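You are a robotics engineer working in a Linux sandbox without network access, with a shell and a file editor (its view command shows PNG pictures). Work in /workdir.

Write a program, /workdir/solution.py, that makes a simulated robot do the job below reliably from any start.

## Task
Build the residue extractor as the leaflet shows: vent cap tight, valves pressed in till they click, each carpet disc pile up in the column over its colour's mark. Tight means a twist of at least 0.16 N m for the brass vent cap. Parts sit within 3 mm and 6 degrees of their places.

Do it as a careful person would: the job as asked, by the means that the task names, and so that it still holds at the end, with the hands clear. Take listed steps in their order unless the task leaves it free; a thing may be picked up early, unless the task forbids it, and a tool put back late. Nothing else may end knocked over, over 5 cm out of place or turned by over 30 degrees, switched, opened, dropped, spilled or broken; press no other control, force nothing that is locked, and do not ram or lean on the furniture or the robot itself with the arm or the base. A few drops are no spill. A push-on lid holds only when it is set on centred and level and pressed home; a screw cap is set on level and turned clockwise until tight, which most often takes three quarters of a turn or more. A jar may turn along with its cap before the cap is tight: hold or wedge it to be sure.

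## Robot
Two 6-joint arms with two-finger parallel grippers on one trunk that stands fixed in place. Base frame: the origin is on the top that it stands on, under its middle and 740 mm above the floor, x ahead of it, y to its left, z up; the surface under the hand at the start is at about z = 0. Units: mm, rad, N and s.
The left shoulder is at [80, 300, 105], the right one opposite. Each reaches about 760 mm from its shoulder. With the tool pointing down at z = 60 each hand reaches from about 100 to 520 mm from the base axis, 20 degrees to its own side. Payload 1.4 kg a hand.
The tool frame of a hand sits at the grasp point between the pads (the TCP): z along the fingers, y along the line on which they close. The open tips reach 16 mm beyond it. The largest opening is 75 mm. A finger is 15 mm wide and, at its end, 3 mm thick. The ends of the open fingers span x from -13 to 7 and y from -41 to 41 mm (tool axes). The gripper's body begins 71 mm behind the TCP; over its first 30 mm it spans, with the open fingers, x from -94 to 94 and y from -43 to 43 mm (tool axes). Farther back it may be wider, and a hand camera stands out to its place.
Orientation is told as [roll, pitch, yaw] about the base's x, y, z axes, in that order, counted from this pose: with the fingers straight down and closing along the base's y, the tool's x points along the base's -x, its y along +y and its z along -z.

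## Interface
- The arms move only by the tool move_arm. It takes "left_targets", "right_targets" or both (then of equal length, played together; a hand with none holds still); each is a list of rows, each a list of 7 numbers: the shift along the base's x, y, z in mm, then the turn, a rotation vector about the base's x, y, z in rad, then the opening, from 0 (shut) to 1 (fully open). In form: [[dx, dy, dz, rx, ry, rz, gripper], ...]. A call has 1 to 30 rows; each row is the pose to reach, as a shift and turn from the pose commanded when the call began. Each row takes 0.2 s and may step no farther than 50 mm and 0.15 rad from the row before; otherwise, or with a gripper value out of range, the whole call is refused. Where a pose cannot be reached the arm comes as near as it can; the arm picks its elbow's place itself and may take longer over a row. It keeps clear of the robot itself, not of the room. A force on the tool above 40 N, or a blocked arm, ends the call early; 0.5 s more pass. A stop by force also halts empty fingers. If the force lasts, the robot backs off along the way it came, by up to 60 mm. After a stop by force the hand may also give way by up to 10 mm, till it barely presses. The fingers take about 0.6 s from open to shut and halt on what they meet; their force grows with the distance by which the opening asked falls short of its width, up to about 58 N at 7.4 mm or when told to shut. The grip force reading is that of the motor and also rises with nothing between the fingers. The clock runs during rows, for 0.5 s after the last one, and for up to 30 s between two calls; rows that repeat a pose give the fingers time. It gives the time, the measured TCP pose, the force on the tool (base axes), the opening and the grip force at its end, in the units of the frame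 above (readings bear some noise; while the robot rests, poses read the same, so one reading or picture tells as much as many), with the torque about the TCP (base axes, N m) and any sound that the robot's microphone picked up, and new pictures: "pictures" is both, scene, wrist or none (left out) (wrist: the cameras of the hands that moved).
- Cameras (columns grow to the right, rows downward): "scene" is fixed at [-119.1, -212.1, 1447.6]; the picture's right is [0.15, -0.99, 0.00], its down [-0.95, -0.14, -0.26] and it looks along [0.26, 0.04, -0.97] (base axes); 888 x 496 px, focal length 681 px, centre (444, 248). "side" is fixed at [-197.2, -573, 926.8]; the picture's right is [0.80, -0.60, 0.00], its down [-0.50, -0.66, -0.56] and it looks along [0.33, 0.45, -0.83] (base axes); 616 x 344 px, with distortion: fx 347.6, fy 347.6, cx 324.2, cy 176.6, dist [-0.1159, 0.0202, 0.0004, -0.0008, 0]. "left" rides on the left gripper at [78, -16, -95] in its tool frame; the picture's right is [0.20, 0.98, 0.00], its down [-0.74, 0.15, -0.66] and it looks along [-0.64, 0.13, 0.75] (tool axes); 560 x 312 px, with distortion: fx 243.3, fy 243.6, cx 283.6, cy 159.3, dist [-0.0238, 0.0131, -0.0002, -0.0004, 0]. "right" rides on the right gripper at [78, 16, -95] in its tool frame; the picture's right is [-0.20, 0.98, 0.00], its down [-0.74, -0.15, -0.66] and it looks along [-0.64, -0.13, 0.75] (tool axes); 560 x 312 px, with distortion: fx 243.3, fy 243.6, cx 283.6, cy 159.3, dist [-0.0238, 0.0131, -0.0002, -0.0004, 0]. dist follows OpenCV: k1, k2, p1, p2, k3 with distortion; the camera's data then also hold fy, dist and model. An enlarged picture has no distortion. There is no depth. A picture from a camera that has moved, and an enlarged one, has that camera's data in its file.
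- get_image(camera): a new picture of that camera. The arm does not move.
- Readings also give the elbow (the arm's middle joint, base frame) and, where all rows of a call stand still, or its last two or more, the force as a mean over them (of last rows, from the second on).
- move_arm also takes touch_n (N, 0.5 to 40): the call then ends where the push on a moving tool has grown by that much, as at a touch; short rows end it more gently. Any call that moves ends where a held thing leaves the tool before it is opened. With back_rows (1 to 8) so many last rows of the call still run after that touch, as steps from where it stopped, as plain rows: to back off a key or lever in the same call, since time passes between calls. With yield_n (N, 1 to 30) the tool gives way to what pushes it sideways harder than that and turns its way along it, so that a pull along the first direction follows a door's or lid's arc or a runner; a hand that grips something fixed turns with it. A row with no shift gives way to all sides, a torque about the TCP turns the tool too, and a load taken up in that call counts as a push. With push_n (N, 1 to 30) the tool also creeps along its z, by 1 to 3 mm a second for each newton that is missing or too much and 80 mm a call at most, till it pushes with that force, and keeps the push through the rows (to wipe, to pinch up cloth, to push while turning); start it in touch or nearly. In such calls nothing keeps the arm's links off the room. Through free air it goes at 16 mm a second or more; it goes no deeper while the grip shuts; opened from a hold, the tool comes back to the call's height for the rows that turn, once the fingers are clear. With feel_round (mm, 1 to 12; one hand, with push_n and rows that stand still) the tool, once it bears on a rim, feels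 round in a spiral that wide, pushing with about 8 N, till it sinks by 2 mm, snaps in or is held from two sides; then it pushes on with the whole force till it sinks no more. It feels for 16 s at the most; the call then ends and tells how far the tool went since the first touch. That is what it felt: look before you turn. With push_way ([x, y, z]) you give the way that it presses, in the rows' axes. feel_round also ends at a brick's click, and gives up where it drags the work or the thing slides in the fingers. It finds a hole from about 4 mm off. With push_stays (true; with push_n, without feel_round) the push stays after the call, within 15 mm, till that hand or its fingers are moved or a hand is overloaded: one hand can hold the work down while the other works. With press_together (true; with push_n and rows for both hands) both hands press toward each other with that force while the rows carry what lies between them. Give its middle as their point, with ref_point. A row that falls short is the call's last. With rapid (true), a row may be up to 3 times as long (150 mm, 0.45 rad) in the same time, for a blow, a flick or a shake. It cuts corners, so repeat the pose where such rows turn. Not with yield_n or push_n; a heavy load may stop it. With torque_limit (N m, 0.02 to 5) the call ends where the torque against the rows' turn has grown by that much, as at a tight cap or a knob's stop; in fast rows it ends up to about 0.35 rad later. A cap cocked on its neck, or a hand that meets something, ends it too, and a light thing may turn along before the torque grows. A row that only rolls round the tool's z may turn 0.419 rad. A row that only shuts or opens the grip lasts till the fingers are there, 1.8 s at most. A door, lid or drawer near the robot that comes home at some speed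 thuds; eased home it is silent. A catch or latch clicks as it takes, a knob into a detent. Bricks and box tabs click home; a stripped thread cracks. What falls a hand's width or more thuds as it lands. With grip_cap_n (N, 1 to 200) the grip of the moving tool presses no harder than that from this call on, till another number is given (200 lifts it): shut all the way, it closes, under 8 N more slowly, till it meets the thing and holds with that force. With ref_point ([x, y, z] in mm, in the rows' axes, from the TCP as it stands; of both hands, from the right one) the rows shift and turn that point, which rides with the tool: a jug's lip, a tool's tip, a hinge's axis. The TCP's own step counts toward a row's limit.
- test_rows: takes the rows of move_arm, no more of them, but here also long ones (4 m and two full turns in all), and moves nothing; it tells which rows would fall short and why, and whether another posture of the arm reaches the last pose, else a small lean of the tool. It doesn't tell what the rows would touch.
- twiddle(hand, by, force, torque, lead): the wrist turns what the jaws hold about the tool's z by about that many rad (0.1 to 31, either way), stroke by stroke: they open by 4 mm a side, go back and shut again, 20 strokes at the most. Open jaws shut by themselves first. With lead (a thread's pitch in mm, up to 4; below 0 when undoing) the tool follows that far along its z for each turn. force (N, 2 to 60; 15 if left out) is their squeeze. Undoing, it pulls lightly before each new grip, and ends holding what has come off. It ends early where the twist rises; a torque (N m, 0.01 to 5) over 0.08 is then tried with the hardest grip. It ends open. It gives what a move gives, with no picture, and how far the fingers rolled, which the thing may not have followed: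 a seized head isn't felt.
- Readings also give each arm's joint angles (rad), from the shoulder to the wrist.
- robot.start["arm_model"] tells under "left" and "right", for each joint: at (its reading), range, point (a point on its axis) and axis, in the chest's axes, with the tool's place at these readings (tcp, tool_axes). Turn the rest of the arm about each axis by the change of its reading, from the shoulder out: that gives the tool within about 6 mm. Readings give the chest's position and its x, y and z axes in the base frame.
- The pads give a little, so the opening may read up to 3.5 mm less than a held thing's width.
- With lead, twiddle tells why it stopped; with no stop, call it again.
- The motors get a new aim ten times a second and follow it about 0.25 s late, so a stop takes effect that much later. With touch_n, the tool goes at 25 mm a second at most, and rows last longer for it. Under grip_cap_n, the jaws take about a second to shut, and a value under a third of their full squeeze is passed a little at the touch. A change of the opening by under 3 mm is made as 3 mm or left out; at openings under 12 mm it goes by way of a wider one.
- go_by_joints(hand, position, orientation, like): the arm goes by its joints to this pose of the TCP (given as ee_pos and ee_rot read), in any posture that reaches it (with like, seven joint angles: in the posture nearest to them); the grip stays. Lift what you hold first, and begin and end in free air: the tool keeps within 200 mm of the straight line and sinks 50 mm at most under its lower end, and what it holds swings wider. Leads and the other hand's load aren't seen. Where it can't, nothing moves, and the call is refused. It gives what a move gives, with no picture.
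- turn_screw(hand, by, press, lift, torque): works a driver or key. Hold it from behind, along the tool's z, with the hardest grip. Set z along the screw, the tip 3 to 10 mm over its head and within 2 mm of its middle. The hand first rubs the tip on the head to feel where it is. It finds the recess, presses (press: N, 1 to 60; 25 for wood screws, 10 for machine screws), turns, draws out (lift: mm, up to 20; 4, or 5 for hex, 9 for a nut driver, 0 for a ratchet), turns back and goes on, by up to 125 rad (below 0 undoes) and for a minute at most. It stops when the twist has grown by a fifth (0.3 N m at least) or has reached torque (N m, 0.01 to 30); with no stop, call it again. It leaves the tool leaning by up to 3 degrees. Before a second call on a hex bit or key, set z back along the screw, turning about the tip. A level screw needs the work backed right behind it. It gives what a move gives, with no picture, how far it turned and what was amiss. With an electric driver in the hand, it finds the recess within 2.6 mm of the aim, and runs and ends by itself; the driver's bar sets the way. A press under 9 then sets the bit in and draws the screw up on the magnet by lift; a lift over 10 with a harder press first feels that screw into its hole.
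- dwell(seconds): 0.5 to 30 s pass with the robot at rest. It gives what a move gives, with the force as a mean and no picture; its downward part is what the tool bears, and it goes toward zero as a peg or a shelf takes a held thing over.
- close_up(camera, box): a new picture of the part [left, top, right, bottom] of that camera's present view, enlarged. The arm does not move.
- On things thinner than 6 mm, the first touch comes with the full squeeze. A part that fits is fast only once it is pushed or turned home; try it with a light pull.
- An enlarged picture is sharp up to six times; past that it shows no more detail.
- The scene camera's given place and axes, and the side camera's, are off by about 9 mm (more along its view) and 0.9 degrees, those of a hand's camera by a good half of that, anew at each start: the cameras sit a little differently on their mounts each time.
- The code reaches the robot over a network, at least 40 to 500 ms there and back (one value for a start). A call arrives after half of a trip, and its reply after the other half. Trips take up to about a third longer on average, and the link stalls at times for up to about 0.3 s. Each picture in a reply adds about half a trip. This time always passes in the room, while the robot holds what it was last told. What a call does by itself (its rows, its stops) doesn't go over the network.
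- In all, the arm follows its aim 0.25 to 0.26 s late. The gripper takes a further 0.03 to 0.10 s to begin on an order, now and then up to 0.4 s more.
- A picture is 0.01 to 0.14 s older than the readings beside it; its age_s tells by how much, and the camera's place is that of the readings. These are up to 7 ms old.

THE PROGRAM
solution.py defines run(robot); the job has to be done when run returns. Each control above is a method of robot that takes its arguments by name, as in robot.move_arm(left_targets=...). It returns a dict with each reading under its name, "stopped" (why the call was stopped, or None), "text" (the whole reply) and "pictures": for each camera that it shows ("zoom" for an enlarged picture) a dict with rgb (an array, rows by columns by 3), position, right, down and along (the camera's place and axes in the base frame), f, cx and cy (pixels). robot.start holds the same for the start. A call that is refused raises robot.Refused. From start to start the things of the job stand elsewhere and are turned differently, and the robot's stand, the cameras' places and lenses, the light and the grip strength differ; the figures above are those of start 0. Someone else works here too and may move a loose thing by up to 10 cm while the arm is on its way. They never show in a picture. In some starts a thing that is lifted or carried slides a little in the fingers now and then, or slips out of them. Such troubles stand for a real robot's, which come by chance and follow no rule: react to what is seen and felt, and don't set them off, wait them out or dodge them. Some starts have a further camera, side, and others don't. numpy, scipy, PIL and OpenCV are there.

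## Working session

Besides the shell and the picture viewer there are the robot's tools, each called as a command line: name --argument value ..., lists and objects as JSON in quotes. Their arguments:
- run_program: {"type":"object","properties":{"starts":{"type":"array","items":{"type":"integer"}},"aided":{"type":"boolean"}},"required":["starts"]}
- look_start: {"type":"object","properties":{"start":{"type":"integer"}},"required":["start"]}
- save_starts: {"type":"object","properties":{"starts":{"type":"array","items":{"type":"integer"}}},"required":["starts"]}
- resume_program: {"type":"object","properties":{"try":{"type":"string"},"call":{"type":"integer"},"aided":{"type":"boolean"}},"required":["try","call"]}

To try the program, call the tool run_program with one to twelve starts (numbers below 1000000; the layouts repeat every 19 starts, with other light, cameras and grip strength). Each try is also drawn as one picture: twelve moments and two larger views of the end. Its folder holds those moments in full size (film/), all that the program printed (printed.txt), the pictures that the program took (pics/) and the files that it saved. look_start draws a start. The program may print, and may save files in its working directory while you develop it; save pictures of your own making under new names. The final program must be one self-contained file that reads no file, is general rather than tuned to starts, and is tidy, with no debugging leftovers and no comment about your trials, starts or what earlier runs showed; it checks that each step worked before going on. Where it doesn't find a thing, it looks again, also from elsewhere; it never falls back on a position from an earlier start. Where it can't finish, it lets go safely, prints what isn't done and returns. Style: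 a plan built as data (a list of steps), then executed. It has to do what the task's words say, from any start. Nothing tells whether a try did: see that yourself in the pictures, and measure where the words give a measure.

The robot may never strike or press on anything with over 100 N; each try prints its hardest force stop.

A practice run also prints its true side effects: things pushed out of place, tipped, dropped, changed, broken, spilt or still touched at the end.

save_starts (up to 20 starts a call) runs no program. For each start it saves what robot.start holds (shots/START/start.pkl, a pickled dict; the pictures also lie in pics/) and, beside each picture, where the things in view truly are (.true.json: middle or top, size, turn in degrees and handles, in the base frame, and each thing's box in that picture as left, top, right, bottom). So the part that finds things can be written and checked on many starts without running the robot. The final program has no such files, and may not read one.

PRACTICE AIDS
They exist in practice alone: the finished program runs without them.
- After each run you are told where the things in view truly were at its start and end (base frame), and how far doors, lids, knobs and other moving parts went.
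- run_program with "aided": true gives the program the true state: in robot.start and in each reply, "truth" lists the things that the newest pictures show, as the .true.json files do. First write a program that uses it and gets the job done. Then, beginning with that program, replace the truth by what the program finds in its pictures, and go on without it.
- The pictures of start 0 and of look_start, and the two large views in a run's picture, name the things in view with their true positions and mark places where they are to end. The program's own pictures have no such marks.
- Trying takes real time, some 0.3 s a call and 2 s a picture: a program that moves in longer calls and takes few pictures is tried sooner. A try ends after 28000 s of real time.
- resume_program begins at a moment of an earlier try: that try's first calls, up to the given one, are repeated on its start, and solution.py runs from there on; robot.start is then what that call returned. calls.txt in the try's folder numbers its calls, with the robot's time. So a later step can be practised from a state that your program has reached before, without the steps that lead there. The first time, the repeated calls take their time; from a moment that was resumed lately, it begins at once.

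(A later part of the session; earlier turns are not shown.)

run_program --starts '[270,276,278,279,280,281,282,283,284,266,269,273]'

```text
start 270: the program ran to its end; ended at 2316 s after 1476 calls; force stops 0; side effects: none; picture: runs/030_start270/film.png
truly, at the start (base frame, mm): orange vial rack middle [390.0, -235.0, 31.0], turned 91.0 degrees; white extractor lid middle [444.0, -455.0, 21.0], turned -88.0 degrees; collecting vial middle [433.0, -589.0, 28.0], turned 156.0 degrees; filter column middle [241.0, 100.0, 34.0], turned -69.0 degrees; blue carpet disc middle [440.0, -677.0, 7.0], turned -137.0 degrees; collecting vial middle [186.0, -192.0, 28.0], turned -115.0 degrees; filter column middle [439.0, 115.0, 34.0], turned -64.0 degrees; yellow carpet disc middle [143.0, -383.0, 7.0], turned 173.0 degrees; collecting vial middle [135.0, -487.0, 28.0], turned -156.0 degrees; filter column middle [93.0, -140.0, 11.0], turned 169.0 degrees; red carpet disc middle [235.0, -702.0, 7.0], turned -155.0 degrees; collecting vial middle [141.0, -293.0, 28.0], turned -168.0 degrees; filter column middle [176.0, 7.0, 11.0], turned -144.0 degrees; green carpet disc middle [374.0, -449.0, 7.0], turned 113.0 degrees; teal flow valve middle [457.0, -86.0, 10.0], turned -116.0 degrees; teal flow valve middle [135.0, -57.0, 10.0], turned 62.0 degrees
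truly, at the end (base frame, mm): orange vial rack middle [289.0, -310.0, 46.0], turned 90.0 degrees; white extractor lid middle [291.0, -310.0, 101.0], turned -90.0 degrees; collecting vial middle [290.0, -330.0, 47.0], turned 110.0 degrees; filter column middle [291.0, -290.0, 164.0], turned -85.0 degrees; blue carpet disc middle [291.0, -250.0, 195.0], turned -76.0 degrees; collecting vial middle [289.0, -290.0, 47.0], turned -55.0 degrees; filter column middle [291.0, -250.0, 164.0], turned -96.0 degrees; yellow carpet disc middle [291.0, -290.0, 195.0], turned -110.0 degrees; collecting vial middle [290.0, -250.0, 47.0], turned -80.0 degrees; filter column middle [291.0, -330.0, 164.0], turned 177.0 degrees; red carpet disc middle [292.0, -330.0, 195.0], turned -80.0 degrees; collecting vial middle [141.0, -293.0, 28.0], turned -168.0 degrees; filter column middle [290.0, -372.0, 164.0], turned 27.0 degrees; green carpet disc middle [290.0, -372.0, 195.0], turned -157.0 degrees; teal flow valve middle [291.0, -250.0, 127.0], turned 151.0 degrees; teal flow valve middle [291.0, -290.0, 127.0], turned 79.0 degrees
Trouble: the rack is no longer where it was
Trouble: no way was found to bring a vial to its place
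Trouble: no way was found to bring a vial to its place
Trouble: no way was found to bring a vial to its place
Trouble: no way was found to bring a vial to its place
Trouble: no way was found to bring a vial to its place
SKIP put vial 4 into the rack
The extractor is built.

start 276: the program ran to its end; ended at 2613 s after 1961 calls; force stops 0; side effects: none; picture: runs/030_start276/film.png
truly, at the start (base frame, mm): orange vial rack middle [442.0, -125.0, 31.0], turned -92.0 degrees; white extractor lid middle [399.0, -394.0, 21.0], turned -91.0 degrees; collecting vial middle [137.0, -106.0, 28.0], turned 62.0 degrees; filter column middle [367.0, -47.0, 34.0], turned -162.0 degrees; blue carpet disc middle [256.0, -437.0, 7.0], turned 112.0 degrees; collecting vial middle [84.0, -559.0, 28.0], turned -135.0 degrees; filter column middle [344.0, 196.0, 34.0], turned -109.0 degrees; yellow carpet disc middle [207.0, -599.0, 7.0], turned 64.0 degrees; collecting vial middle [311.0, -598.0, 28.0], turned 70.0 degrees; filter column middle [64.0, -79.0, 34.0], turned 68.0 degrees; red carpet disc middle [146.0, -364.0, 7.0], turned -116.0 degrees; collecting vial middle [124.0, -131.0, 11.0], turned -92.0 degrees; filter column middle [181.0, -52.0, 34.0], turned -66.0 degrees; green carpet disc middle [453.0, -556.0, 7.0], turned -73.0 degrees; teal flow valve middle [463.0, 33.0, 10.0], turned 99.0 degrees; teal flow valve middle [371.0, -175.0, 10.0], turned 98.0 degrees
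truly, at the end (base frame, mm): orange vial rack middle [289.0, -211.0, 46.0], turned -90.0 degrees; white extractor lid middle [291.0, -209.0, 101.0], turned 90.0 degrees; filter column middle [291.0, -269.0, 164.0], turned -117.0 degrees; blue carpet disc middle [290.0, -149.0, 199.0], turned 54.0 degrees; filter column middle [291.0, -190.0, 164.0], turned -109.0 degrees; yellow carpet disc middle [291.0, -191.0, 195.0], turned 152.0 degrees; filter column middle [290.0, -149.0, 164.0], turned 145.0 degrees; red carpet disc middle [291.0, -229.0, 195.0], turned -10.0 degrees; filter column middle [291.0, -230.0, 164.0], turned -65.0 degrees; green carpet disc middle [292.0, -269.0, 195.0], turned -28.0 degrees; teal flow valve middle [290.0, -190.0, 127.0], turned -179.0 degrees; teal flow valve middle [291.0, -229.0, 127.0], turned 127.0 degrees; teal flow valve middle [291.0, -149.0, 127.0], turned 104.0 degrees; teal flow valve middle [291.0, -269.0, 127.0], turned -101.0 degrees; brass vent cap middle [290.0, -350.0, 89.0], turned 102.0 degrees; disc stand middle [222.0, -467.0, 9.0], turned -112.0 degrees
Trouble: the rack was not seen under the vial
Trouble: the left arm did not get where it was sent
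Trouble: the disc does not sit right
The extractor is built.

start 278: the program ran to its end; ended at 2357 s after 1994 calls; force stops 0; side effects: none; picture: runs/030_start278/film.png
truly, at the start (base frame, mm): orange vial rack middle [430.0, 20.0, 31.0], turned -90.0 degrees; white extractor lid middle [392.0, -192.0, 21.0], turned -89.0 degrees; collecting vial middle [351.0, -444.0, 28.0], turned -113.0 degrees; filter column middle [83.0, 111.0, 34.0], turned 95.0 degrees; blue carpet disc middle [231.0, -421.0, 7.0], turned -109.0 degrees; collecting vial middle [498.0, -324.0, 28.0], turned -164.0 degrees; filter column middle [300.0, 203.0, 19.0], turned -115.0 degrees; yellow carpet disc middle [450.0, -331.0, 7.0], turned 54.0 degrees; collecting vial middle [159.0, -150.0, 28.0], turned 136.0 degrees; filter column middle [82.0, 7.0, 34.0], turned -142.0 degrees; red carpet disc middle [295.0, -275.0, 7.0], turned 99.0 degrees; collecting vial middle [152.0, -390.0, 28.0], turned 41.0 degrees; filter column middle [308.0, 91.0, 34.0], turned -154.0 degrees; green carpet disc middle [104.0, -171.0, 7.0], turned 11.0 degrees; teal flow valve middle [367.0, 102.0, 10.0], turned -28.0 degrees; teal flow valve middle [115.0, 177.0, 10.0], turned -30.0 degrees
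truly, at the end (base frame, mm): orange vial rack middle [289.0, -61.0, 46.0], turned -90.0 degrees; white extractor lid middle [290.0, -60.0, 101.0], turned -90.0 degrees; collecting vial middle [289.0, -81.0, 47.0], turned 7.0 degrees; filter column middle [290.0, -40.0, 164.0], turned 82.0 degrees; blue carpet disc middle [290.0, 1.0, 195.0], turned 12.0 degrees; filter column middle [291.0, -120.0, 164.0], turned 96.0 degrees; yellow carpet disc middle [290.0, -40.0, 195.0], turned 107.0 degrees; collecting vial middle [289.0, 0.0, 47.0], turned -147.0 degrees; filter column middle [290.0, -78.0, 164.0], turned -100.0 degrees; red carpet disc middle [291.0, -78.0, 195.0], turned 148.0 degrees; collecting vial middle [290.0, -121.0, 47.0], turned -154.0 degrees; filter column middle [290.0, 1.0, 164.0], turned -168.0 degrees; green carpet disc middle [291.0, -120.0, 195.0], turned 70.0 degrees; teal flow valve middle [290.0, -40.0, 127.0], turned 167.0 degrees; teal flow valve middle [290.0, 0.0, 127.0], turned 106.0 degrees; teal flow valve middle [290.0, -79.0, 127.0], turned -175.0 degrees
Trouble: the left arm was stopped: stopped in row 5 (left hand): the held thing left the tool; the commanded pose is now the measured one
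Trouble: the left arm cannot keep to a straight line
The extractor is built.

start 279: the program ran to its end; ended at 2144 s after 1646 calls; force stops 0; side effects: none; picture: runs/030_start279/film.png
truly, at the start (base frame, mm): orange vial rack middle [435.0, 16.0, 31.0], turned -96.0 degrees; white extractor lid middle [414.0, -193.0, 21.0], turned -93.0 degrees; collecting vial middle [167.0, -53.0, 28.0], turned -78.0 degrees; filter column middle [393.0, 328.0, 34.0], turned -18.0 degrees; blue carpet disc middle [151.0, -253.0, 7.0], turned -1.0 degrees; collecting vial middle [77.0, -12.0, 28.0], turned 71.0 degrees; filter column middle [459.0, 220.0, 34.0], turned 171.0 degrees; yellow carpet disc middle [326.0, -319.0, 7.0], turned -166.0 degrees; collecting vial middle [361.0, -68.0, 28.0], turned 91.0 degrees; filter column middle [124.0, 128.0, 34.0], turned -92.0 degrees; red carpet disc middle [361.0, -428.0, 7.0], turned -64.0 degrees; collecting vial middle [64.0, -158.0, 28.0], turned 146.0 degrees; filter column middle [271.0, 107.0, 34.0], turned 81.0 degrees; green carpet disc middle [296.0, -469.0, 7.0], turned 24.0 degrees; teal flow valve middle [351.0, 82.0, 10.0], turned 16.0 degrees; teal flow valve middle [343.0, 135.0, 10.0], turned 143.0 degrees
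truly, at the end (base frame, mm): orange vial rack middle [290.0, -61.0, 46.0], turned -90.0 degrees; white extractor lid middle [291.0, -59.0, 101.0], turned -90.0 degrees; collecting vial middle [290.0, -41.0, 47.0], turned -96.0 degrees; filter column middle [290.0, -80.0, 164.0], turned -95.0 degrees; blue carpet disc middle [291.0, 1.0, 195.0], turned -166.0 degrees; collecting vial middle [290.0, -121.0, 47.0], turned -109.0 degrees; filter column middle [290.0, -39.0, 164.0], turned 110.0 degrees; yellow carpet disc middle [291.0, -39.0, 195.0], turned -32.0 degrees; filter column middle [291.0, -119.0, 164.0], turned -139.0 degrees; red carpet disc middle [291.0, -80.0, 195.0], turned 9.0 degrees; collecting vial middle [291.0, -1.0, 47.0], turned 176.0 degrees; filter column middle [291.0, 0.0, 164.0], turned 79.0 degrees; green carpet disc middle [291.0, -119.0, 195.0], turned 111.0 degrees; teal flow valve middle [291.0, 1.0, 127.0], turned 165.0 degrees; teal flow valve middle [291.0, -119.0, 127.0], turned -106.0 degrees; teal flow valve middle [291.0, -79.0, 127.0], turned -180.0 degrees
Trouble: the rack was not seen under the vial
The extractor is built.

start 280: the program ran to its end; ended at 2668 s after 2381 calls; force stops 0; side effects: none; picture: runs/030_start280/film.png
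truly, at the start (base frame, mm): orange vial rack middle [442.0, -224.0, 31.0], turned -93.0 degrees; white extractor lid middle [428.0, -442.0, 21.0], turned -86.0 degrees; collecting vial middle [322.0, -715.0, 28.0], turned -66.0 degrees; filter column middle [503.0, -20.0, 34.0], turned 2.0 degrees; blue carpet disc middle [148.0, -493.0, 7.0], turned 168.0 degrees; collecting vial middle [409.0, -685.0, 28.0], turned -2.0 degrees; filter column middle [257.0, -41.0, 42.0], turned 136.0 degrees; yellow carpet disc middle [268.0, -634.0, 15.0], turned -28.0 degrees; collecting vial middle [103.0, -564.0, 28.0], turned 33.0 degrees; filter column middle [288.0, -132.0, 34.0], turned 47.0 degrees; red carpet disc middle [333.0, -524.0, 7.0], turned 26.0 degrees; collecting vial middle [176.0, -290.0, 28.0], turned -97.0 degrees; filter column middle [362.0, -140.0, 34.0], turned -159.0 degrees; green carpet disc middle [107.0, -506.0, 7.0], turned 136.0 degrees; teal flow valve middle [128.0, -216.0, 10.0], turned 148.0 degrees; teal flow valve middle [235.0, 19.0, 11.0], turned 144.0 degrees
truly, at the end (base frame, mm): orange vial rack middle [289.0, -310.0, 46.0], turned -90.0 degrees; white extractor lid middle [291.0, -310.0, 101.0], turned -90.0 degrees; collecting vial middle [290.0, -330.0, 47.0], turned -97.0 degrees; filter column middle [290.0, -250.0, 164.0], turned -12.0 degrees; blue carpet disc middle [290.0, -250.0, 195.0], turned -103.0 degrees; collecting vial middle [290.0, -370.0, 47.0], turned 43.0 degrees; filter column middle [257.0, -41.0, 42.0], turned 136.0 degrees; yellow carpet disc middle [292.0, -289.0, 195.0], turned 6.0 degrees; collecting vial middle [289.0, -250.0, 47.0], turned 107.0 degrees; filter column middle [291.0, -330.0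, 164.0], turned 48.0 degrees; red carpet disc middle [292.0, -329.0, 195.0], turned 57.0 degrees; collecting vial middle [289.0, -289.0, 47.0], turned 24.0 degrees; filter column middle [291.0, -289.0, 164.0], turned -127.0 degrees; green carpet disc middle [107.0, -506.0, 7.0], turned 136.0 degrees; teal flow valve middle [128.0, -216.0, 10.0], turned 148.0 degrees; teal flow valve middle [291.0, -290.0, 127.0], turned -121.0 degrees
Trouble: there is no room for the fingers at the valve
Trouble: no way was found to bring a valve to its place
Trouble: no way was found to bring a valve to its place
Trouble: no way was found to bring a valve to its place
Trouble: no way was found to bring a valve to its place
Trouble: no way was found to bring a valve to its place
Trouble: no way was found to bring a valve to its place
SKIP set valve 4 into its port
The extractor is built.

start 281: the program ran to its end; ended at 1566 s after 1255 calls; force stops 0; side effects: none; picture: runs/030_start281/film.png
truly, at the start (base frame, mm): orange vial rack middle [411.0, -1.0, 31.0], turned -91.0 degrees; white extractor lid middle [447.0, -228.0, 21.0], turned -92.0 degrees; collecting vial middle [187.0, 26.0, 28.0], turned 92.0 degrees; filter column middle [132.0, 34.0, 34.0], turned 59.0 degrees; blue carpet disc middle [371.0, -233.0, 7.0], turned -6.0 degrees; collecting vial middle [420.0, -472.0, 28.0], turned -169.0 degrees; filter column middle [219.0, 76.0, 34.0], turned 16.0 degrees; yellow carpet disc middle [253.0, -389.0, 7.0], turned -75.0 degrees; collecting vial middle [89.0, -137.0, 28.0], turned 36.0 degrees; filter column middle [196.0, 297.0, 34.0], turned 31.0 degrees; red carpet disc middle [417.0, -518.0, 7.0], turned -119.0 degrees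; collecting vial middle [362.0, -382.0, 28.0], turned -45.0 degrees; filter column middle [484.0, 31.0, 34.0], turned -175.0 degrees; green carpet disc middle [235.0, -328.0, 7.0], turned 8.0 degrees; teal flow valve middle [289.0, 53.0, 10.0], turned 20.0 degrees; teal flow valve middle [324.0, 251.0, 10.0], turned -113.0 degrees
truly, at the end (base frame, mm): orange vial rack middle [289.0, -111.0, 46.0], turned -90.0 degrees; white extractor lid middle [290.0, -109.0, 101.0], turned -90.0 degrees; filter column middle [290.0, -50.0, 164.0], turned 30.0 degrees; blue carpet disc middle [290.0, -49.0, 195.0], turned -36.0 degrees; filter column middle [290.0, -130.0, 164.0], turned 18.0 degrees; yellow carpet disc middle [290.0, -88.0, 195.0], turned 45.0 degrees; filter column middle [290.0, -169.0, 164.0], turned 1.0 degrees; red carpet disc middle [291.0, -129.0, 195.0], turned -60.0 degrees; filter column middle [290.0, -89.0, 164.0], turned 124.0 degrees; green carpet disc middle [291.0, -168.0, 195.0], turned 83.0 degrees; teal flow valve middle [290.0, -49.0, 127.0], turned 138.0 degrees; teal flow valve middle [290.0, -89.0, 127.0], turned 147.0 degrees; teal flow valve middle [290.0, -169.0, 127.0], turned -168.0 degrees; teal flow valve middle [290.0, -130.0, 127.0], turned 180.0 degrees; brass vent cap middle [290.0, -250.0, 89.0], turned -176.0 degrees; disc stand middle [213.0, -423.0, 9.0], turned -95.0 degrees
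The extractor is built.

start 282: the program ran to its end; ended at 2583 s after 2382 calls; force stops 0; side effects: none; picture: runs/030_start282/film.png
truly, at the start (base frame, mm): orange vial rack middle [440.0, -121.0, 31.0], turned -83.0 degrees; white extractor lid middle [434.0, -349.0, 21.0], turned -92.0 degrees; collecting vial middle [329.0, -425.0, 28.0], turned 2.0 degrees; filter column middle [361.0, -5.0, 34.0], turned -36.0 degrees; blue carpet disc middle [359.0, -314.0, 7.0], turned -171.0 degrees; collecting vial middle [312.0, -586.0, 28.0], turned -169.0 degrees; filter column middle [119.0, -28.0, 34.0], turned 40.0 degrees; yellow carpet disc middle [410.0, -575.0, 7.0], turned 17.0 degrees; collecting vial middle [133.0, -172.0, 28.0], turned 133.0 degrees; filter column middle [167.0, -118.0, 34.0], turned 63.0 degrees; red carpet disc middle [114.0, -380.0, 7.0], turned 129.0 degrees; collecting vial middle [547.0, -478.0, 28.0], turned -93.0 degrees; filter column middle [216.0, -31.0, 34.0], turned -52.0 degrees; green carpet disc middle [152.0, -581.0, 7.0], turned -98.0 degrees; teal flow valve middle [231.0, 185.0, 10.0], turned 116.0 degrees; teal flow valve middle [468.0, 96.0, 10.0], turned -54.0 degrees
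truly, at the end (base frame, mm): orange vial rack middle [289.0, -211.0, 46.0], turned -90.0 degrees; white extractor lid middle [290.0, -209.0, 101.0], turned 90.0 degrees; filter column middle [291.0, -149.0, 164.0], turned -48.0 degrees; blue carpet disc middle [291.0, -150.0, 195.0], turned 70.0 degrees; filter column middle [290.0, -230.0, 164.0], turned 12.0 degrees; yellow carpet disc middle [291.0, -190.0, 195.0], turned 78.0 degrees; filter column middle [290.0, -269.0, 164.0], turned 95.0 degrees; red carpet disc middle [114.0, -380.0, 7.0], turned 129.0 degrees; filter column middle [291.0, -189.0, 164.0], turned -50.0 degrees; green carpet disc middle [291.0, -269.0, 195.0], turned -22.0 degrees; teal flow valve middle [291.0, -149.0, 127.0], turned 120.0 degrees; teal flow valve middle [290.0, -269.0, 127.0], turned -104.0 degrees; teal flow valve middle [290.0, -230.0, 127.0], turned -111.0 degrees; teal flow valve middle [290.0, -189.0, 127.0], turned -178.0 degrees; brass vent cap middle [290.0, -350.0, 89.0], turned 99.0 degrees; disc stand middle [290.0, -530.0, 9.0], turned -90.0 degrees
Trouble: the valve is no longer where it was
Trouble: there is no room for the fingers at the disc
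Trouble: the right arm did not get where it was sent
Trouble: there is no room for the fingers at the disc
Trouble: the right arm did not get where it was sent
Trouble: the right arm did not get where it was sent
Trouble: the right arm was stopped: stopped in row 16 (right hand): the arm was blocked (arm near the robot's body); the commanded pose is now the measured one
SKIP put the red disc into its column
The extractor is built.

start 283: the program ran to its end; ended at 1776 s after 1420 calls; force stops 0; side effects: none; picture: runs/030_start283/film.png
truly, at the start (base frame, mm): orange vial rack middle [456.0, -63.0, 31.0], turned 136.0 degrees; white extractor lid middle [637.0, -201.0, 21.0], turned -46.0 degrees; collecting vial middle [602.0, -263.0, 28.0], turned 74.0 degrees; filter column middle [282.0, 99.0, 34.0], turned 164.0 degrees; blue carpet disc middle [641.0, -540.0, 7.0], turned -26.0 degrees; collecting vial middle [759.0, -435.0, 28.0], turned 157.0 degrees; filter column middle [375.0, 147.0, 34.0], turned 124.0 degrees; yellow carpet disc middle [493.0, -473.0, 7.0], turned -119.0 degrees; collecting vial middle [344.0, -377.0, 28.0], turned 70.0 degrees; filter column middle [284.0, 199.0, 34.0], turned -16.0 degrees; red carpet disc middle [465.0, -396.0, 7.0], turned 136.0 degrees; collecting vial middle [496.0, -559.0, 28.0], turned -127.0 degrees; filter column middle [190.0, 42.0, 13.0], turned -117.0 degrees; green carpet disc middle [731.0, -336.0, 15.0], turned 175.0 degrees; teal flow valve middle [268.0, -99.0, 10.0], turned 100.0 degrees; teal flow valve middle [140.0, 55.0, 10.0], turned 126.0 degrees
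truly, at the end (base frame, mm): orange vial rack middle [423.0, -226.0, 46.0], turned 135.0 degrees; white extractor lid middle [425.0, -226.0, 101.0], turned -45.0 degrees; collecting vial middle [437.0, -240.0, 47.0], turned 28.0 degrees; filter column middle [382.0, -185.0, 164.0], turned 116.0 degrees; blue carpet disc middle [383.0, -185.0, 195.0], turned 4.0 degrees; collecting vial middle [465.0, -269.0, 47.0], turned -136.0 degrees; filter column middle [411.0, -213.0, 164.0], turned 35.0 degrees; yellow carpet disc middle [410.0, -213.0, 195.0], turned -90.0 degrees; collecting vial middle [381.0, -184.0, 47.0], turned 129.0 degrees; filter column middle [439.0, -240.0, 164.0], turned -122.0 degrees; red carpet disc middle [439.0, -240.0, 195.0], turned 124.0 degrees; collecting vial middle [409.0, -212.0, 47.0], turned -142.0 degrees; filter column middle [190.0, 41.0, 13.0], turned -116.0 degrees; green carpet disc middle [731.0, -336.0, 15.0], turned 175.0 degrees; teal flow valve middle [411.0, -212.0, 127.0], turned -150.0 degrees; teal flow valve middle [439.0, -241.0, 127.0], turned -133.0 degrees
Trouble: the rack is no longer where it was
Trouble: the vial is no longer where it was
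Trouble: no way was found to bring a valve to its place
Trouble: no way was found to bring a valve to its place
Trouble: no way was found to bring a valve to its place
Trouble: no way was found to bring a valve to its place
Trouble: no way was found to bring a valve to its place
Trouble: no way was found to bring a valve to its place
SKIP set valve 4 into its port
The extractor is built.

start 284: the program ran to its end; ended at 1907 s after 1625 calls; force stops 0; side effects: none; picture: runs/030_start284/film.png
truly, at the start (base frame, mm): orange vial rack middle [431.0, -21.0, 31.0], turned -67.0 degrees; white extractor lid middle [419.0, -239.0, 21.0], turned -112.0 degrees; collecting vial middle [163.0, -147.0, 28.0], turned 113.0 degrees; filter column middle [478.0, 155.0, 34.0], turned -101.0 degrees; blue carpet disc middle [336.0, -500.0, 7.0], turned -50.0 degrees; collecting vial middle [456.0, -399.0, 28.0], turned 102.0 degrees; filter column middle [472.0, 255.0, 34.0], turned -79.0 degrees; yellow carpet disc middle [282.0, -379.0, 7.0], turned -177.0 degrees; collecting vial middle [124.0, -477.0, 28.0], turned -113.0 degrees; filter column middle [267.0, 60.0, 34.0], turned -140.0 degrees; red carpet disc middle [169.0, -382.0, 7.0], turned 124.0 degrees; collecting vial middle [199.0, -322.0, 28.0], turned 132.0 degrees; filter column middle [446.0, 128.0, 12.0], turned 81.0 degrees; green carpet disc middle [261.0, -521.0, 7.0], turned -124.0 degrees; teal flow valve middle [271.0, 165.0, 17.0], turned -89.0 degrees; teal flow valve middle [192.0, 220.0, 10.0], turned 144.0 degrees
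truly, at the end (base frame, mm): orange vial rack middle [289.0, -111.0, 46.0], turned -90.0 degrees; white extractor lid middle [290.0, -110.0, 101.0], turned -90.0 degrees; filter column middle [290.0, -89.0, 164.0], turned -178.0 degrees; blue carpet disc middle [290.0, -49.0, 195.0], turned 39.0 degrees; filter column middle [290.0, -129.0, 164.0], turned -141.0 degrees; yellow carpet disc middle [290.0, -88.0, 195.0], turned -119.0 degrees; filter column middle [290.0, -49.0, 164.0], turned -155.0 degrees; red carpet disc middle [291.0, -129.0, 195.0], turned -105.0 degrees; filter column middle [291.0, -170.0, 164.0], turned 101.0 degrees; green carpet disc middle [290.0, -169.0, 195.0], turned -50.0 degrees; teal flow valve middle [290.0, -90.0, 127.0], turned 168.0 degrees; teal flow valve middle [290.0, -130.0, 127.0], turned 179.0 degrees; teal flow valve middle [290.0, -50.0, 127.0], turned 119.0 degrees; teal flow valve middle [290.0, -170.0, 127.0], turned 177.0 degrees; brass vent cap middle [290.0, -250.0, 89.0], turned 154.0 degrees; disc stand middle [290.0, -430.0, 9.0], turned -90.0 degrees
Trouble: the column would not go in
The extractor is built.

start 266: the program ran to its end; ended at 1802 s after 1301 calls; force stops 0; side effects: none; picture: runs/030_start266/film.png
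truly, at the start (base frame, mm): orange vial rack middle [435.0, -8.0, 31.0], turned -83.0 degrees; white extractor lid middle [452.0, -270.0, 21.0], turned -80.0 degrees; collecting vial middle [157.0, -217.0, 28.0], turned -144.0 degrees; filter column middle [489.0, 264.0, 34.0], turned -159.0 degrees; blue carpet disc middle [206.0, -507.0, 7.0], turned -50.0 degrees; collecting vial middle [134.0, -425.0, 28.0], turned 143.0 degrees; filter column middle [402.0, 263.0, 34.0], turned 126.0 degrees; yellow carpet disc middle [401.0, -402.0, 10.0], turned -180.0 degrees; collecting vial middle [139.0, -99.0, 28.0], turned 180.0 degrees; filter column middle [222.0, 36.0, 34.0], turned -166.0 degrees; red carpet disc middle [454.0, -411.0, 7.0], turned -65.0 degrees; collecting vial middle [244.0, -337.0, 28.0], turned -111.0 degrees; filter column middle [95.0, 114.0, 34.0], turned 6.0 degrees; green carpet disc middle [420.0, -458.0, 7.0], turned 37.0 degrees; teal flow valve middle [179.0, -35.0, 10.0], turned -144.0 degrees; teal flow valve middle [318.0, 69.0, 10.0], turned -85.0 degrees
truly, at the end (base frame, mm): orange vial rack middle [290.0, -111.0, 46.0], turned -90.0 degrees; white extractor lid middle [290.0, -110.0, 101.0], turned 90.0 degrees; filter column middle [291.0, -90.0, 164.0], turned 125.0 degrees; blue carpet disc middle [291.0, -50.0, 195.0], turned 55.0 degrees; filter column middle [289.0, -131.0, 164.0], turned 47.0 degrees; yellow carpet disc middle [291.0, -91.0, 195.0], turned -165.0 degrees; filter column middle [291.0, -170.0, 164.0], turned 125.0 degrees; red carpet disc middle [289.0, -131.0, 195.0], turned -7.0 degrees; filter column middle [291.0, -50.0, 164.0], turned -39.0 degrees; green carpet disc middle [291.0, -170.0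, 195.0], turned 91.0 degrees; teal flow valve middle [290.0, -50.0, 127.0], turned 120.0 degrees; teal flow valve middle [290.0, -130.0, 127.0], turned -179.0 degrees; teal flow valve middle [290.0, -90.0, 127.0], turned 150.0 degrees; teal flow valve middle [291.0, -170.0, 127.0], turned 63.0 degrees; brass vent cap middle [290.0, -250.0, 89.0], turned -50.0 degrees; disc stand middle [290.0, -430.0, 9.0], turned -90.0 degrees
Trouble: the column is no longer where it was
The extractor is built.

start 269: the program ran to its end; ended at 3602 s after 2357 calls; force stops 0; side effects: none; picture: runs/030_start269/film.png
truly, at the start (base frame, mm): orange vial rack middle [378.0, -32.0, 31.0], turned -90.0 degrees; white extractor lid middle [425.0, -286.0, 21.0], turned -97.0 degrees; collecting vial middle [508.0, -495.0, 28.0], turned -108.0 degrees; filter column middle [230.0, 280.0, 34.0], turned -66.0 degrees; blue carpet disc middle [410.0, -442.0, 7.0], turned 85.0 degrees; collecting vial middle [121.0, -144.0, 28.0], turned -136.0 degrees; filter column middle [450.0, 74.0, 34.0], turned -19.0 degrees; yellow carpet disc middle [161.0, -423.0, 7.0], turned 132.0 degrees; collecting vial middle [503.0, -447.0, 28.0], turned 130.0 degrees; filter column middle [87.0, -2.0, 34.0], turned 123.0 degrees; red carpet disc middle [147.0, -471.0, 7.0], turned -155.0 degrees; collecting vial middle [444.0, -122.0, 28.0], turned 71.0 degrees; filter column middle [212.0, 118.0, 42.0], turned 98.0 degrees; green carpet disc middle [202.0, -393.0, 7.0], turned 66.0 degrees; teal flow valve middle [308.0, 259.0, 10.0], turned 128.0 degrees; teal flow valve middle [134.0, 201.0, 10.0], turned -168.0 degrees
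truly, at the end (base frame, mm): orange vial rack middle [289.0, -111.0, 46.0], turned -90.0 degrees; white extractor lid middle [290.0, -110.0, 101.0], turned -90.0 degrees; filter column middle [290.0, -170.0, 164.0], turned -67.0 degrees; blue carpet disc middle [202.0, 47.0, 10.0], turned -88.0 degrees; filter column middle [291.0, -50.0, 164.0], turned -3.0 degrees; yellow carpet disc middle [161.0, -423.0, 7.0], turned 132.0 degrees; filter column middle [290.0, -91.0, 164.0], turned 165.0 degrees; red carpet disc middle [147.0, -471.0, 7.0], turned -155.0 degrees; collecting vial middle [403.0, -112.0, 28.0], turned 72.0 degrees; filter column middle [290.0, -131.0, 164.0], turned 50.0 degrees; green carpet disc middle [202.0, -393.0, 7.0], turned 66.0 degrees; teal flow valve middle [290.0, -130.0, 127.0], turned -178.0 degrees; teal flow valve middle [290.0, -170.0, 127.0], turned 168.0 degrees; teal flow valve middle [290.0, -90.0, 127.0], turned 163.0 degrees; teal flow valve middle [290.0, -50.0, 127.0], turned 117.0 degrees; brass vent cap middle [290.0, -250.0, 89.0], turned -89.0 degrees
Trouble: the left arm cannot keep to a straight line
Trouble: the rack was not seen under the vial
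Trouble: no rack was found
Trouble: no rack was found
Trouble: no rack was found
Trouble: no rack was found
Trouble: the right arm did not get where it was sent
SKIP put the rack into the tank
Not done: put the blue disc into its column; put the yellow disc into its column; put the red disc into its column; put the green disc into its column

start 273: the program ran to its end; ended at 2571 s after 1434 calls; force stops 0; side effects: none; picture: runs/030_start273/film.png
truly, at the start (base frame, mm): orange vial rack middle [446.0, 66.0, 31.0], turned -86.0 degrees; white extractor lid middle [421.0, -144.0, 21.0], turned -71.0 degrees; collecting vial middle [133.0, -193.0, 28.0], turned -26.0 degrees; filter column middle [466.0, 276.0, 34.0], turned -139.0 degrees; blue carpet disc middle [283.0, -282.0, 7.0], turned 171.0 degrees; collecting vial middle [184.0, -95.0, 28.0], turned 171.0 degrees; filter column middle [370.0, 344.0, 34.0], turned -167.0 degrees; yellow carpet disc middle [313.0, -424.0, 7.0], turned 170.0 degrees; collecting vial middle [465.0, -342.0, 28.0], turned -37.0 degrees; filter column middle [155.0, 352.0, 34.0], turned 23.0 degrees; red carpet disc middle [224.0, -366.0, 11.0], turned -107.0 degrees; collecting vial middle [466.0, -406.0, 28.0], turned -50.0 degrees; filter column middle [210.0, 374.0, 34.0], turned 157.0 degrees; green carpet disc middle [180.0, -190.0, 7.0], turned 35.0 degrees; teal flow valve middle [573.0, 314.0, 10.0], turned 105.0 degrees; teal flow valve middle [149.0, 164.0, 10.0], turned -176.0 degrees
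truly, at the end (base frame, mm): orange vial rack middle [289.0, -11.0, 46.0], turned -90.0 degrees; white extractor lid middle [290.0, -10.0, 101.0], turned -90.0 degrees; filter column middle [290.0, 51.0, 164.0], turned 177.0 degrees; blue carpet disc middle [291.0, 51.0, 195.0], turned -145.0 degrees; filter column middle [289.0, -29.0, 164.0], turned 85.0 degrees; yellow carpet disc middle [291.0, 11.0, 195.0], turned -100.0 degrees; collecting vial middle [289.0, -70.0, 47.0], turned 53.0 degrees; filter column middle [290.0, -69.0, 164.0], turned 81.0 degrees; red carpet disc middle [289.0, -28.0, 195.0], turned -128.0 degrees; collecting vial middle [290.0, 49.0, 47.0], turned 49.0 degrees; filter column middle [291.0, 11.0, 164.0], turned 20.0 degrees; green carpet disc middle [291.0, -69.0, 195.0], turned 80.0 degrees; teal flow valve middle [290.0, 50.0, 127.0], turned 129.0 degrees; teal flow valve middle [290.0, -29.0, 127.0], turned -166.0 degrees; teal flow valve middle [290.0, 11.0, 127.0], turned -163.0 degrees; teal flow valve middle [290.0, -69.0, 127.0], turned 152.0 degrees
The extractor is built.
```

```bash
cd /workdir/dev; for s in 270 280 283; do echo == $s; grep -nE "TROUBLE|SKIP" ../runs/030_start$s/out.txt | cut -c1-150; done; ls ../runs/030_start270/cp ../runs/030_start280/cp ../runs/030_start283/cp | tr '\n' ' '; cat t102.py
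```

```text
== 270
420:[354 653s]   TROUBLE the rack is no longer where it was
660:[639 1024s]   TROUBLE no way was found to bring a vial to its place
686:[677 1076s]   TROUBLE no way was found to bring a vial to its place
705:[707 1110s]   TROUBLE no way was found to bring a vial to its place
723:[737 1144s]   TROUBLE no way was found to bring a vial to its place
742:[767 1177s]   TROUBLE no way was found to bring a vial to its place
744:[767 1177s]   SKIPPING put vial 4 into the rack
== 280
597:[530 980s]   TROUBLE there is no room for the fingers at the valve
788:[1161 1487s]   TROUBLE no way was found to bring a valve to its place
807:[1350 1608s]   TROUBLE no way was found to bring a valve to its place
823:[1538 1720s]   TROUBLE no way was found to bring a valve to its place
842:[1726 1834s]   TROUBLE no way was found to bring a valve to its place
858:[1920 1947s]   TROUBLE no way was found to bring a valve to its place
877:[2114 2062s]   TROUBLE no way was found to bring a valve to its place
879:[2114 2062s]   SKIPPING set valve 4 into its port
== 283
421:[348 528s]   TROUBLE the rack is no longer where it was
681:[549 810s]   TROUBLE the vial is no longer where it was
985:[932 1233s]   TROUBLE no way was found to bring a valve to its place
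1005:[978 1271s]   TROUBLE no way was found to bring a valve to its place
1025:[1019 1295s]   TROUBLE no way was found to bring a valve to its place
1045:[1060 1317s]   TROUBLE no way was found to bring a valve to its place
1065:[1101 1342s]   TROUBLE no way was found to bring a valve to its place
1085:[1142 1364s]   TROUBLE no way was found to bring a valve to its place
1087:[1142 1364s]   SKIPPING set valve 4 into its port
../runs/030_start270/cp: 0251.pkl 0290.pkl 0349.pkl 0354.pkl 0393.pkl 0429.pkl 0494.pkl 0539.pkl 0617.pkl 0639.pkl 0677.pkl 0707.pkl 0737.pkl 0767.pkl 0809.pkl 0853.pkl 0929.pkl 0982.pkl 1033.pkl 1081.pkl 1142.pkl 1189.pkl 1237.pkl 1298.pkl 1351.pkl 1388.pkl 1431.pkl 1469.pkl  ../runs/030_start280/cp: 0119.pkl 0155.pkl 0218.pkl 0249.pkl 0286.pkl 0383.pkl 0425.pkl 0463.pkl 0496.pkl 0530.pkl 0615.pkl 0723.pkl 0780.pkl 0904.pkl 0984.pkl 1161.pkl 1350.pkl 1538.pkl 1726.pkl 1920.pkl 2114.pkl 2158.pkl 2207.pkl 2247.pkl 2295.pkl 2338.pkl 2374.pkl  ../runs/030_start283/cp: 0184.pkl 0227.pkl 0342.pkl 0348.pkl 0390.pkl 0429.pkl 0469.pkl 0528.pkl 0549.pkl 0609.pkl 0656.pkl 0697.pkl 0779.pkl 0845.pkl 0887.pkl 0932.pkl 0978.pkl 1019.pkl 1060.pkl 1101.pkl 1142.pkl 1187.pkl 1234.pkl 1283.pkl 1319.pkl 1361.pkl 1413.pkl from d1 import *
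import sys,collections
def why(c,t,hands=None):
    grips=grips_of(t.kind)
    for h in hands or c.hands:
        sp=Space(c,h,[t],postures=[c.parking(c.other(h))]); b=Berth(sp,grips,equivalents(t.kind,t.pose))
        J=solve_joints(h.side,b.tools); R=h.room(J)
        ok=np.argwhere(np.isfinite(b.rough)); cnt=collections.Counter(); best=[]
        for g,p in ok[np.random.default_rng(0).permutation(len(ok))[:300]]:
            G=np.min([sp.gaps(solve_joints(h.side,shifted(b.tools[g,p],UP*z)),grips[g].width+8,floor=False) for z in (0,15,30)],0)
            cnt[['things','floor','body','other','walls'][G.argmin()] if G.min()<.8 else 'ok']+=1
            best.append((G.min(),G.round(0),round(math.degrees(grips[g].lean)),J[g,p].round(2)))
        print(h.name,fmt(t),'in range',(R>0.06).sum(),'best room',np.nanmax(R).round(2),'rough ok',len(ok),dict(cnt))
        for x in sorted(best,key=lambda x:-x[0])[:2]: print('    ',*x[1:])
if __name__=='__main__':
    job=pickle.load(open(f'{rundir(sys.argv[1])}/cp/{int(sys.argv[2]):04d}.pkl','rb')); c=job.cell
    for t in c.all_of(sys.argv[3]):
        if not t.parent: why(c,t)
```

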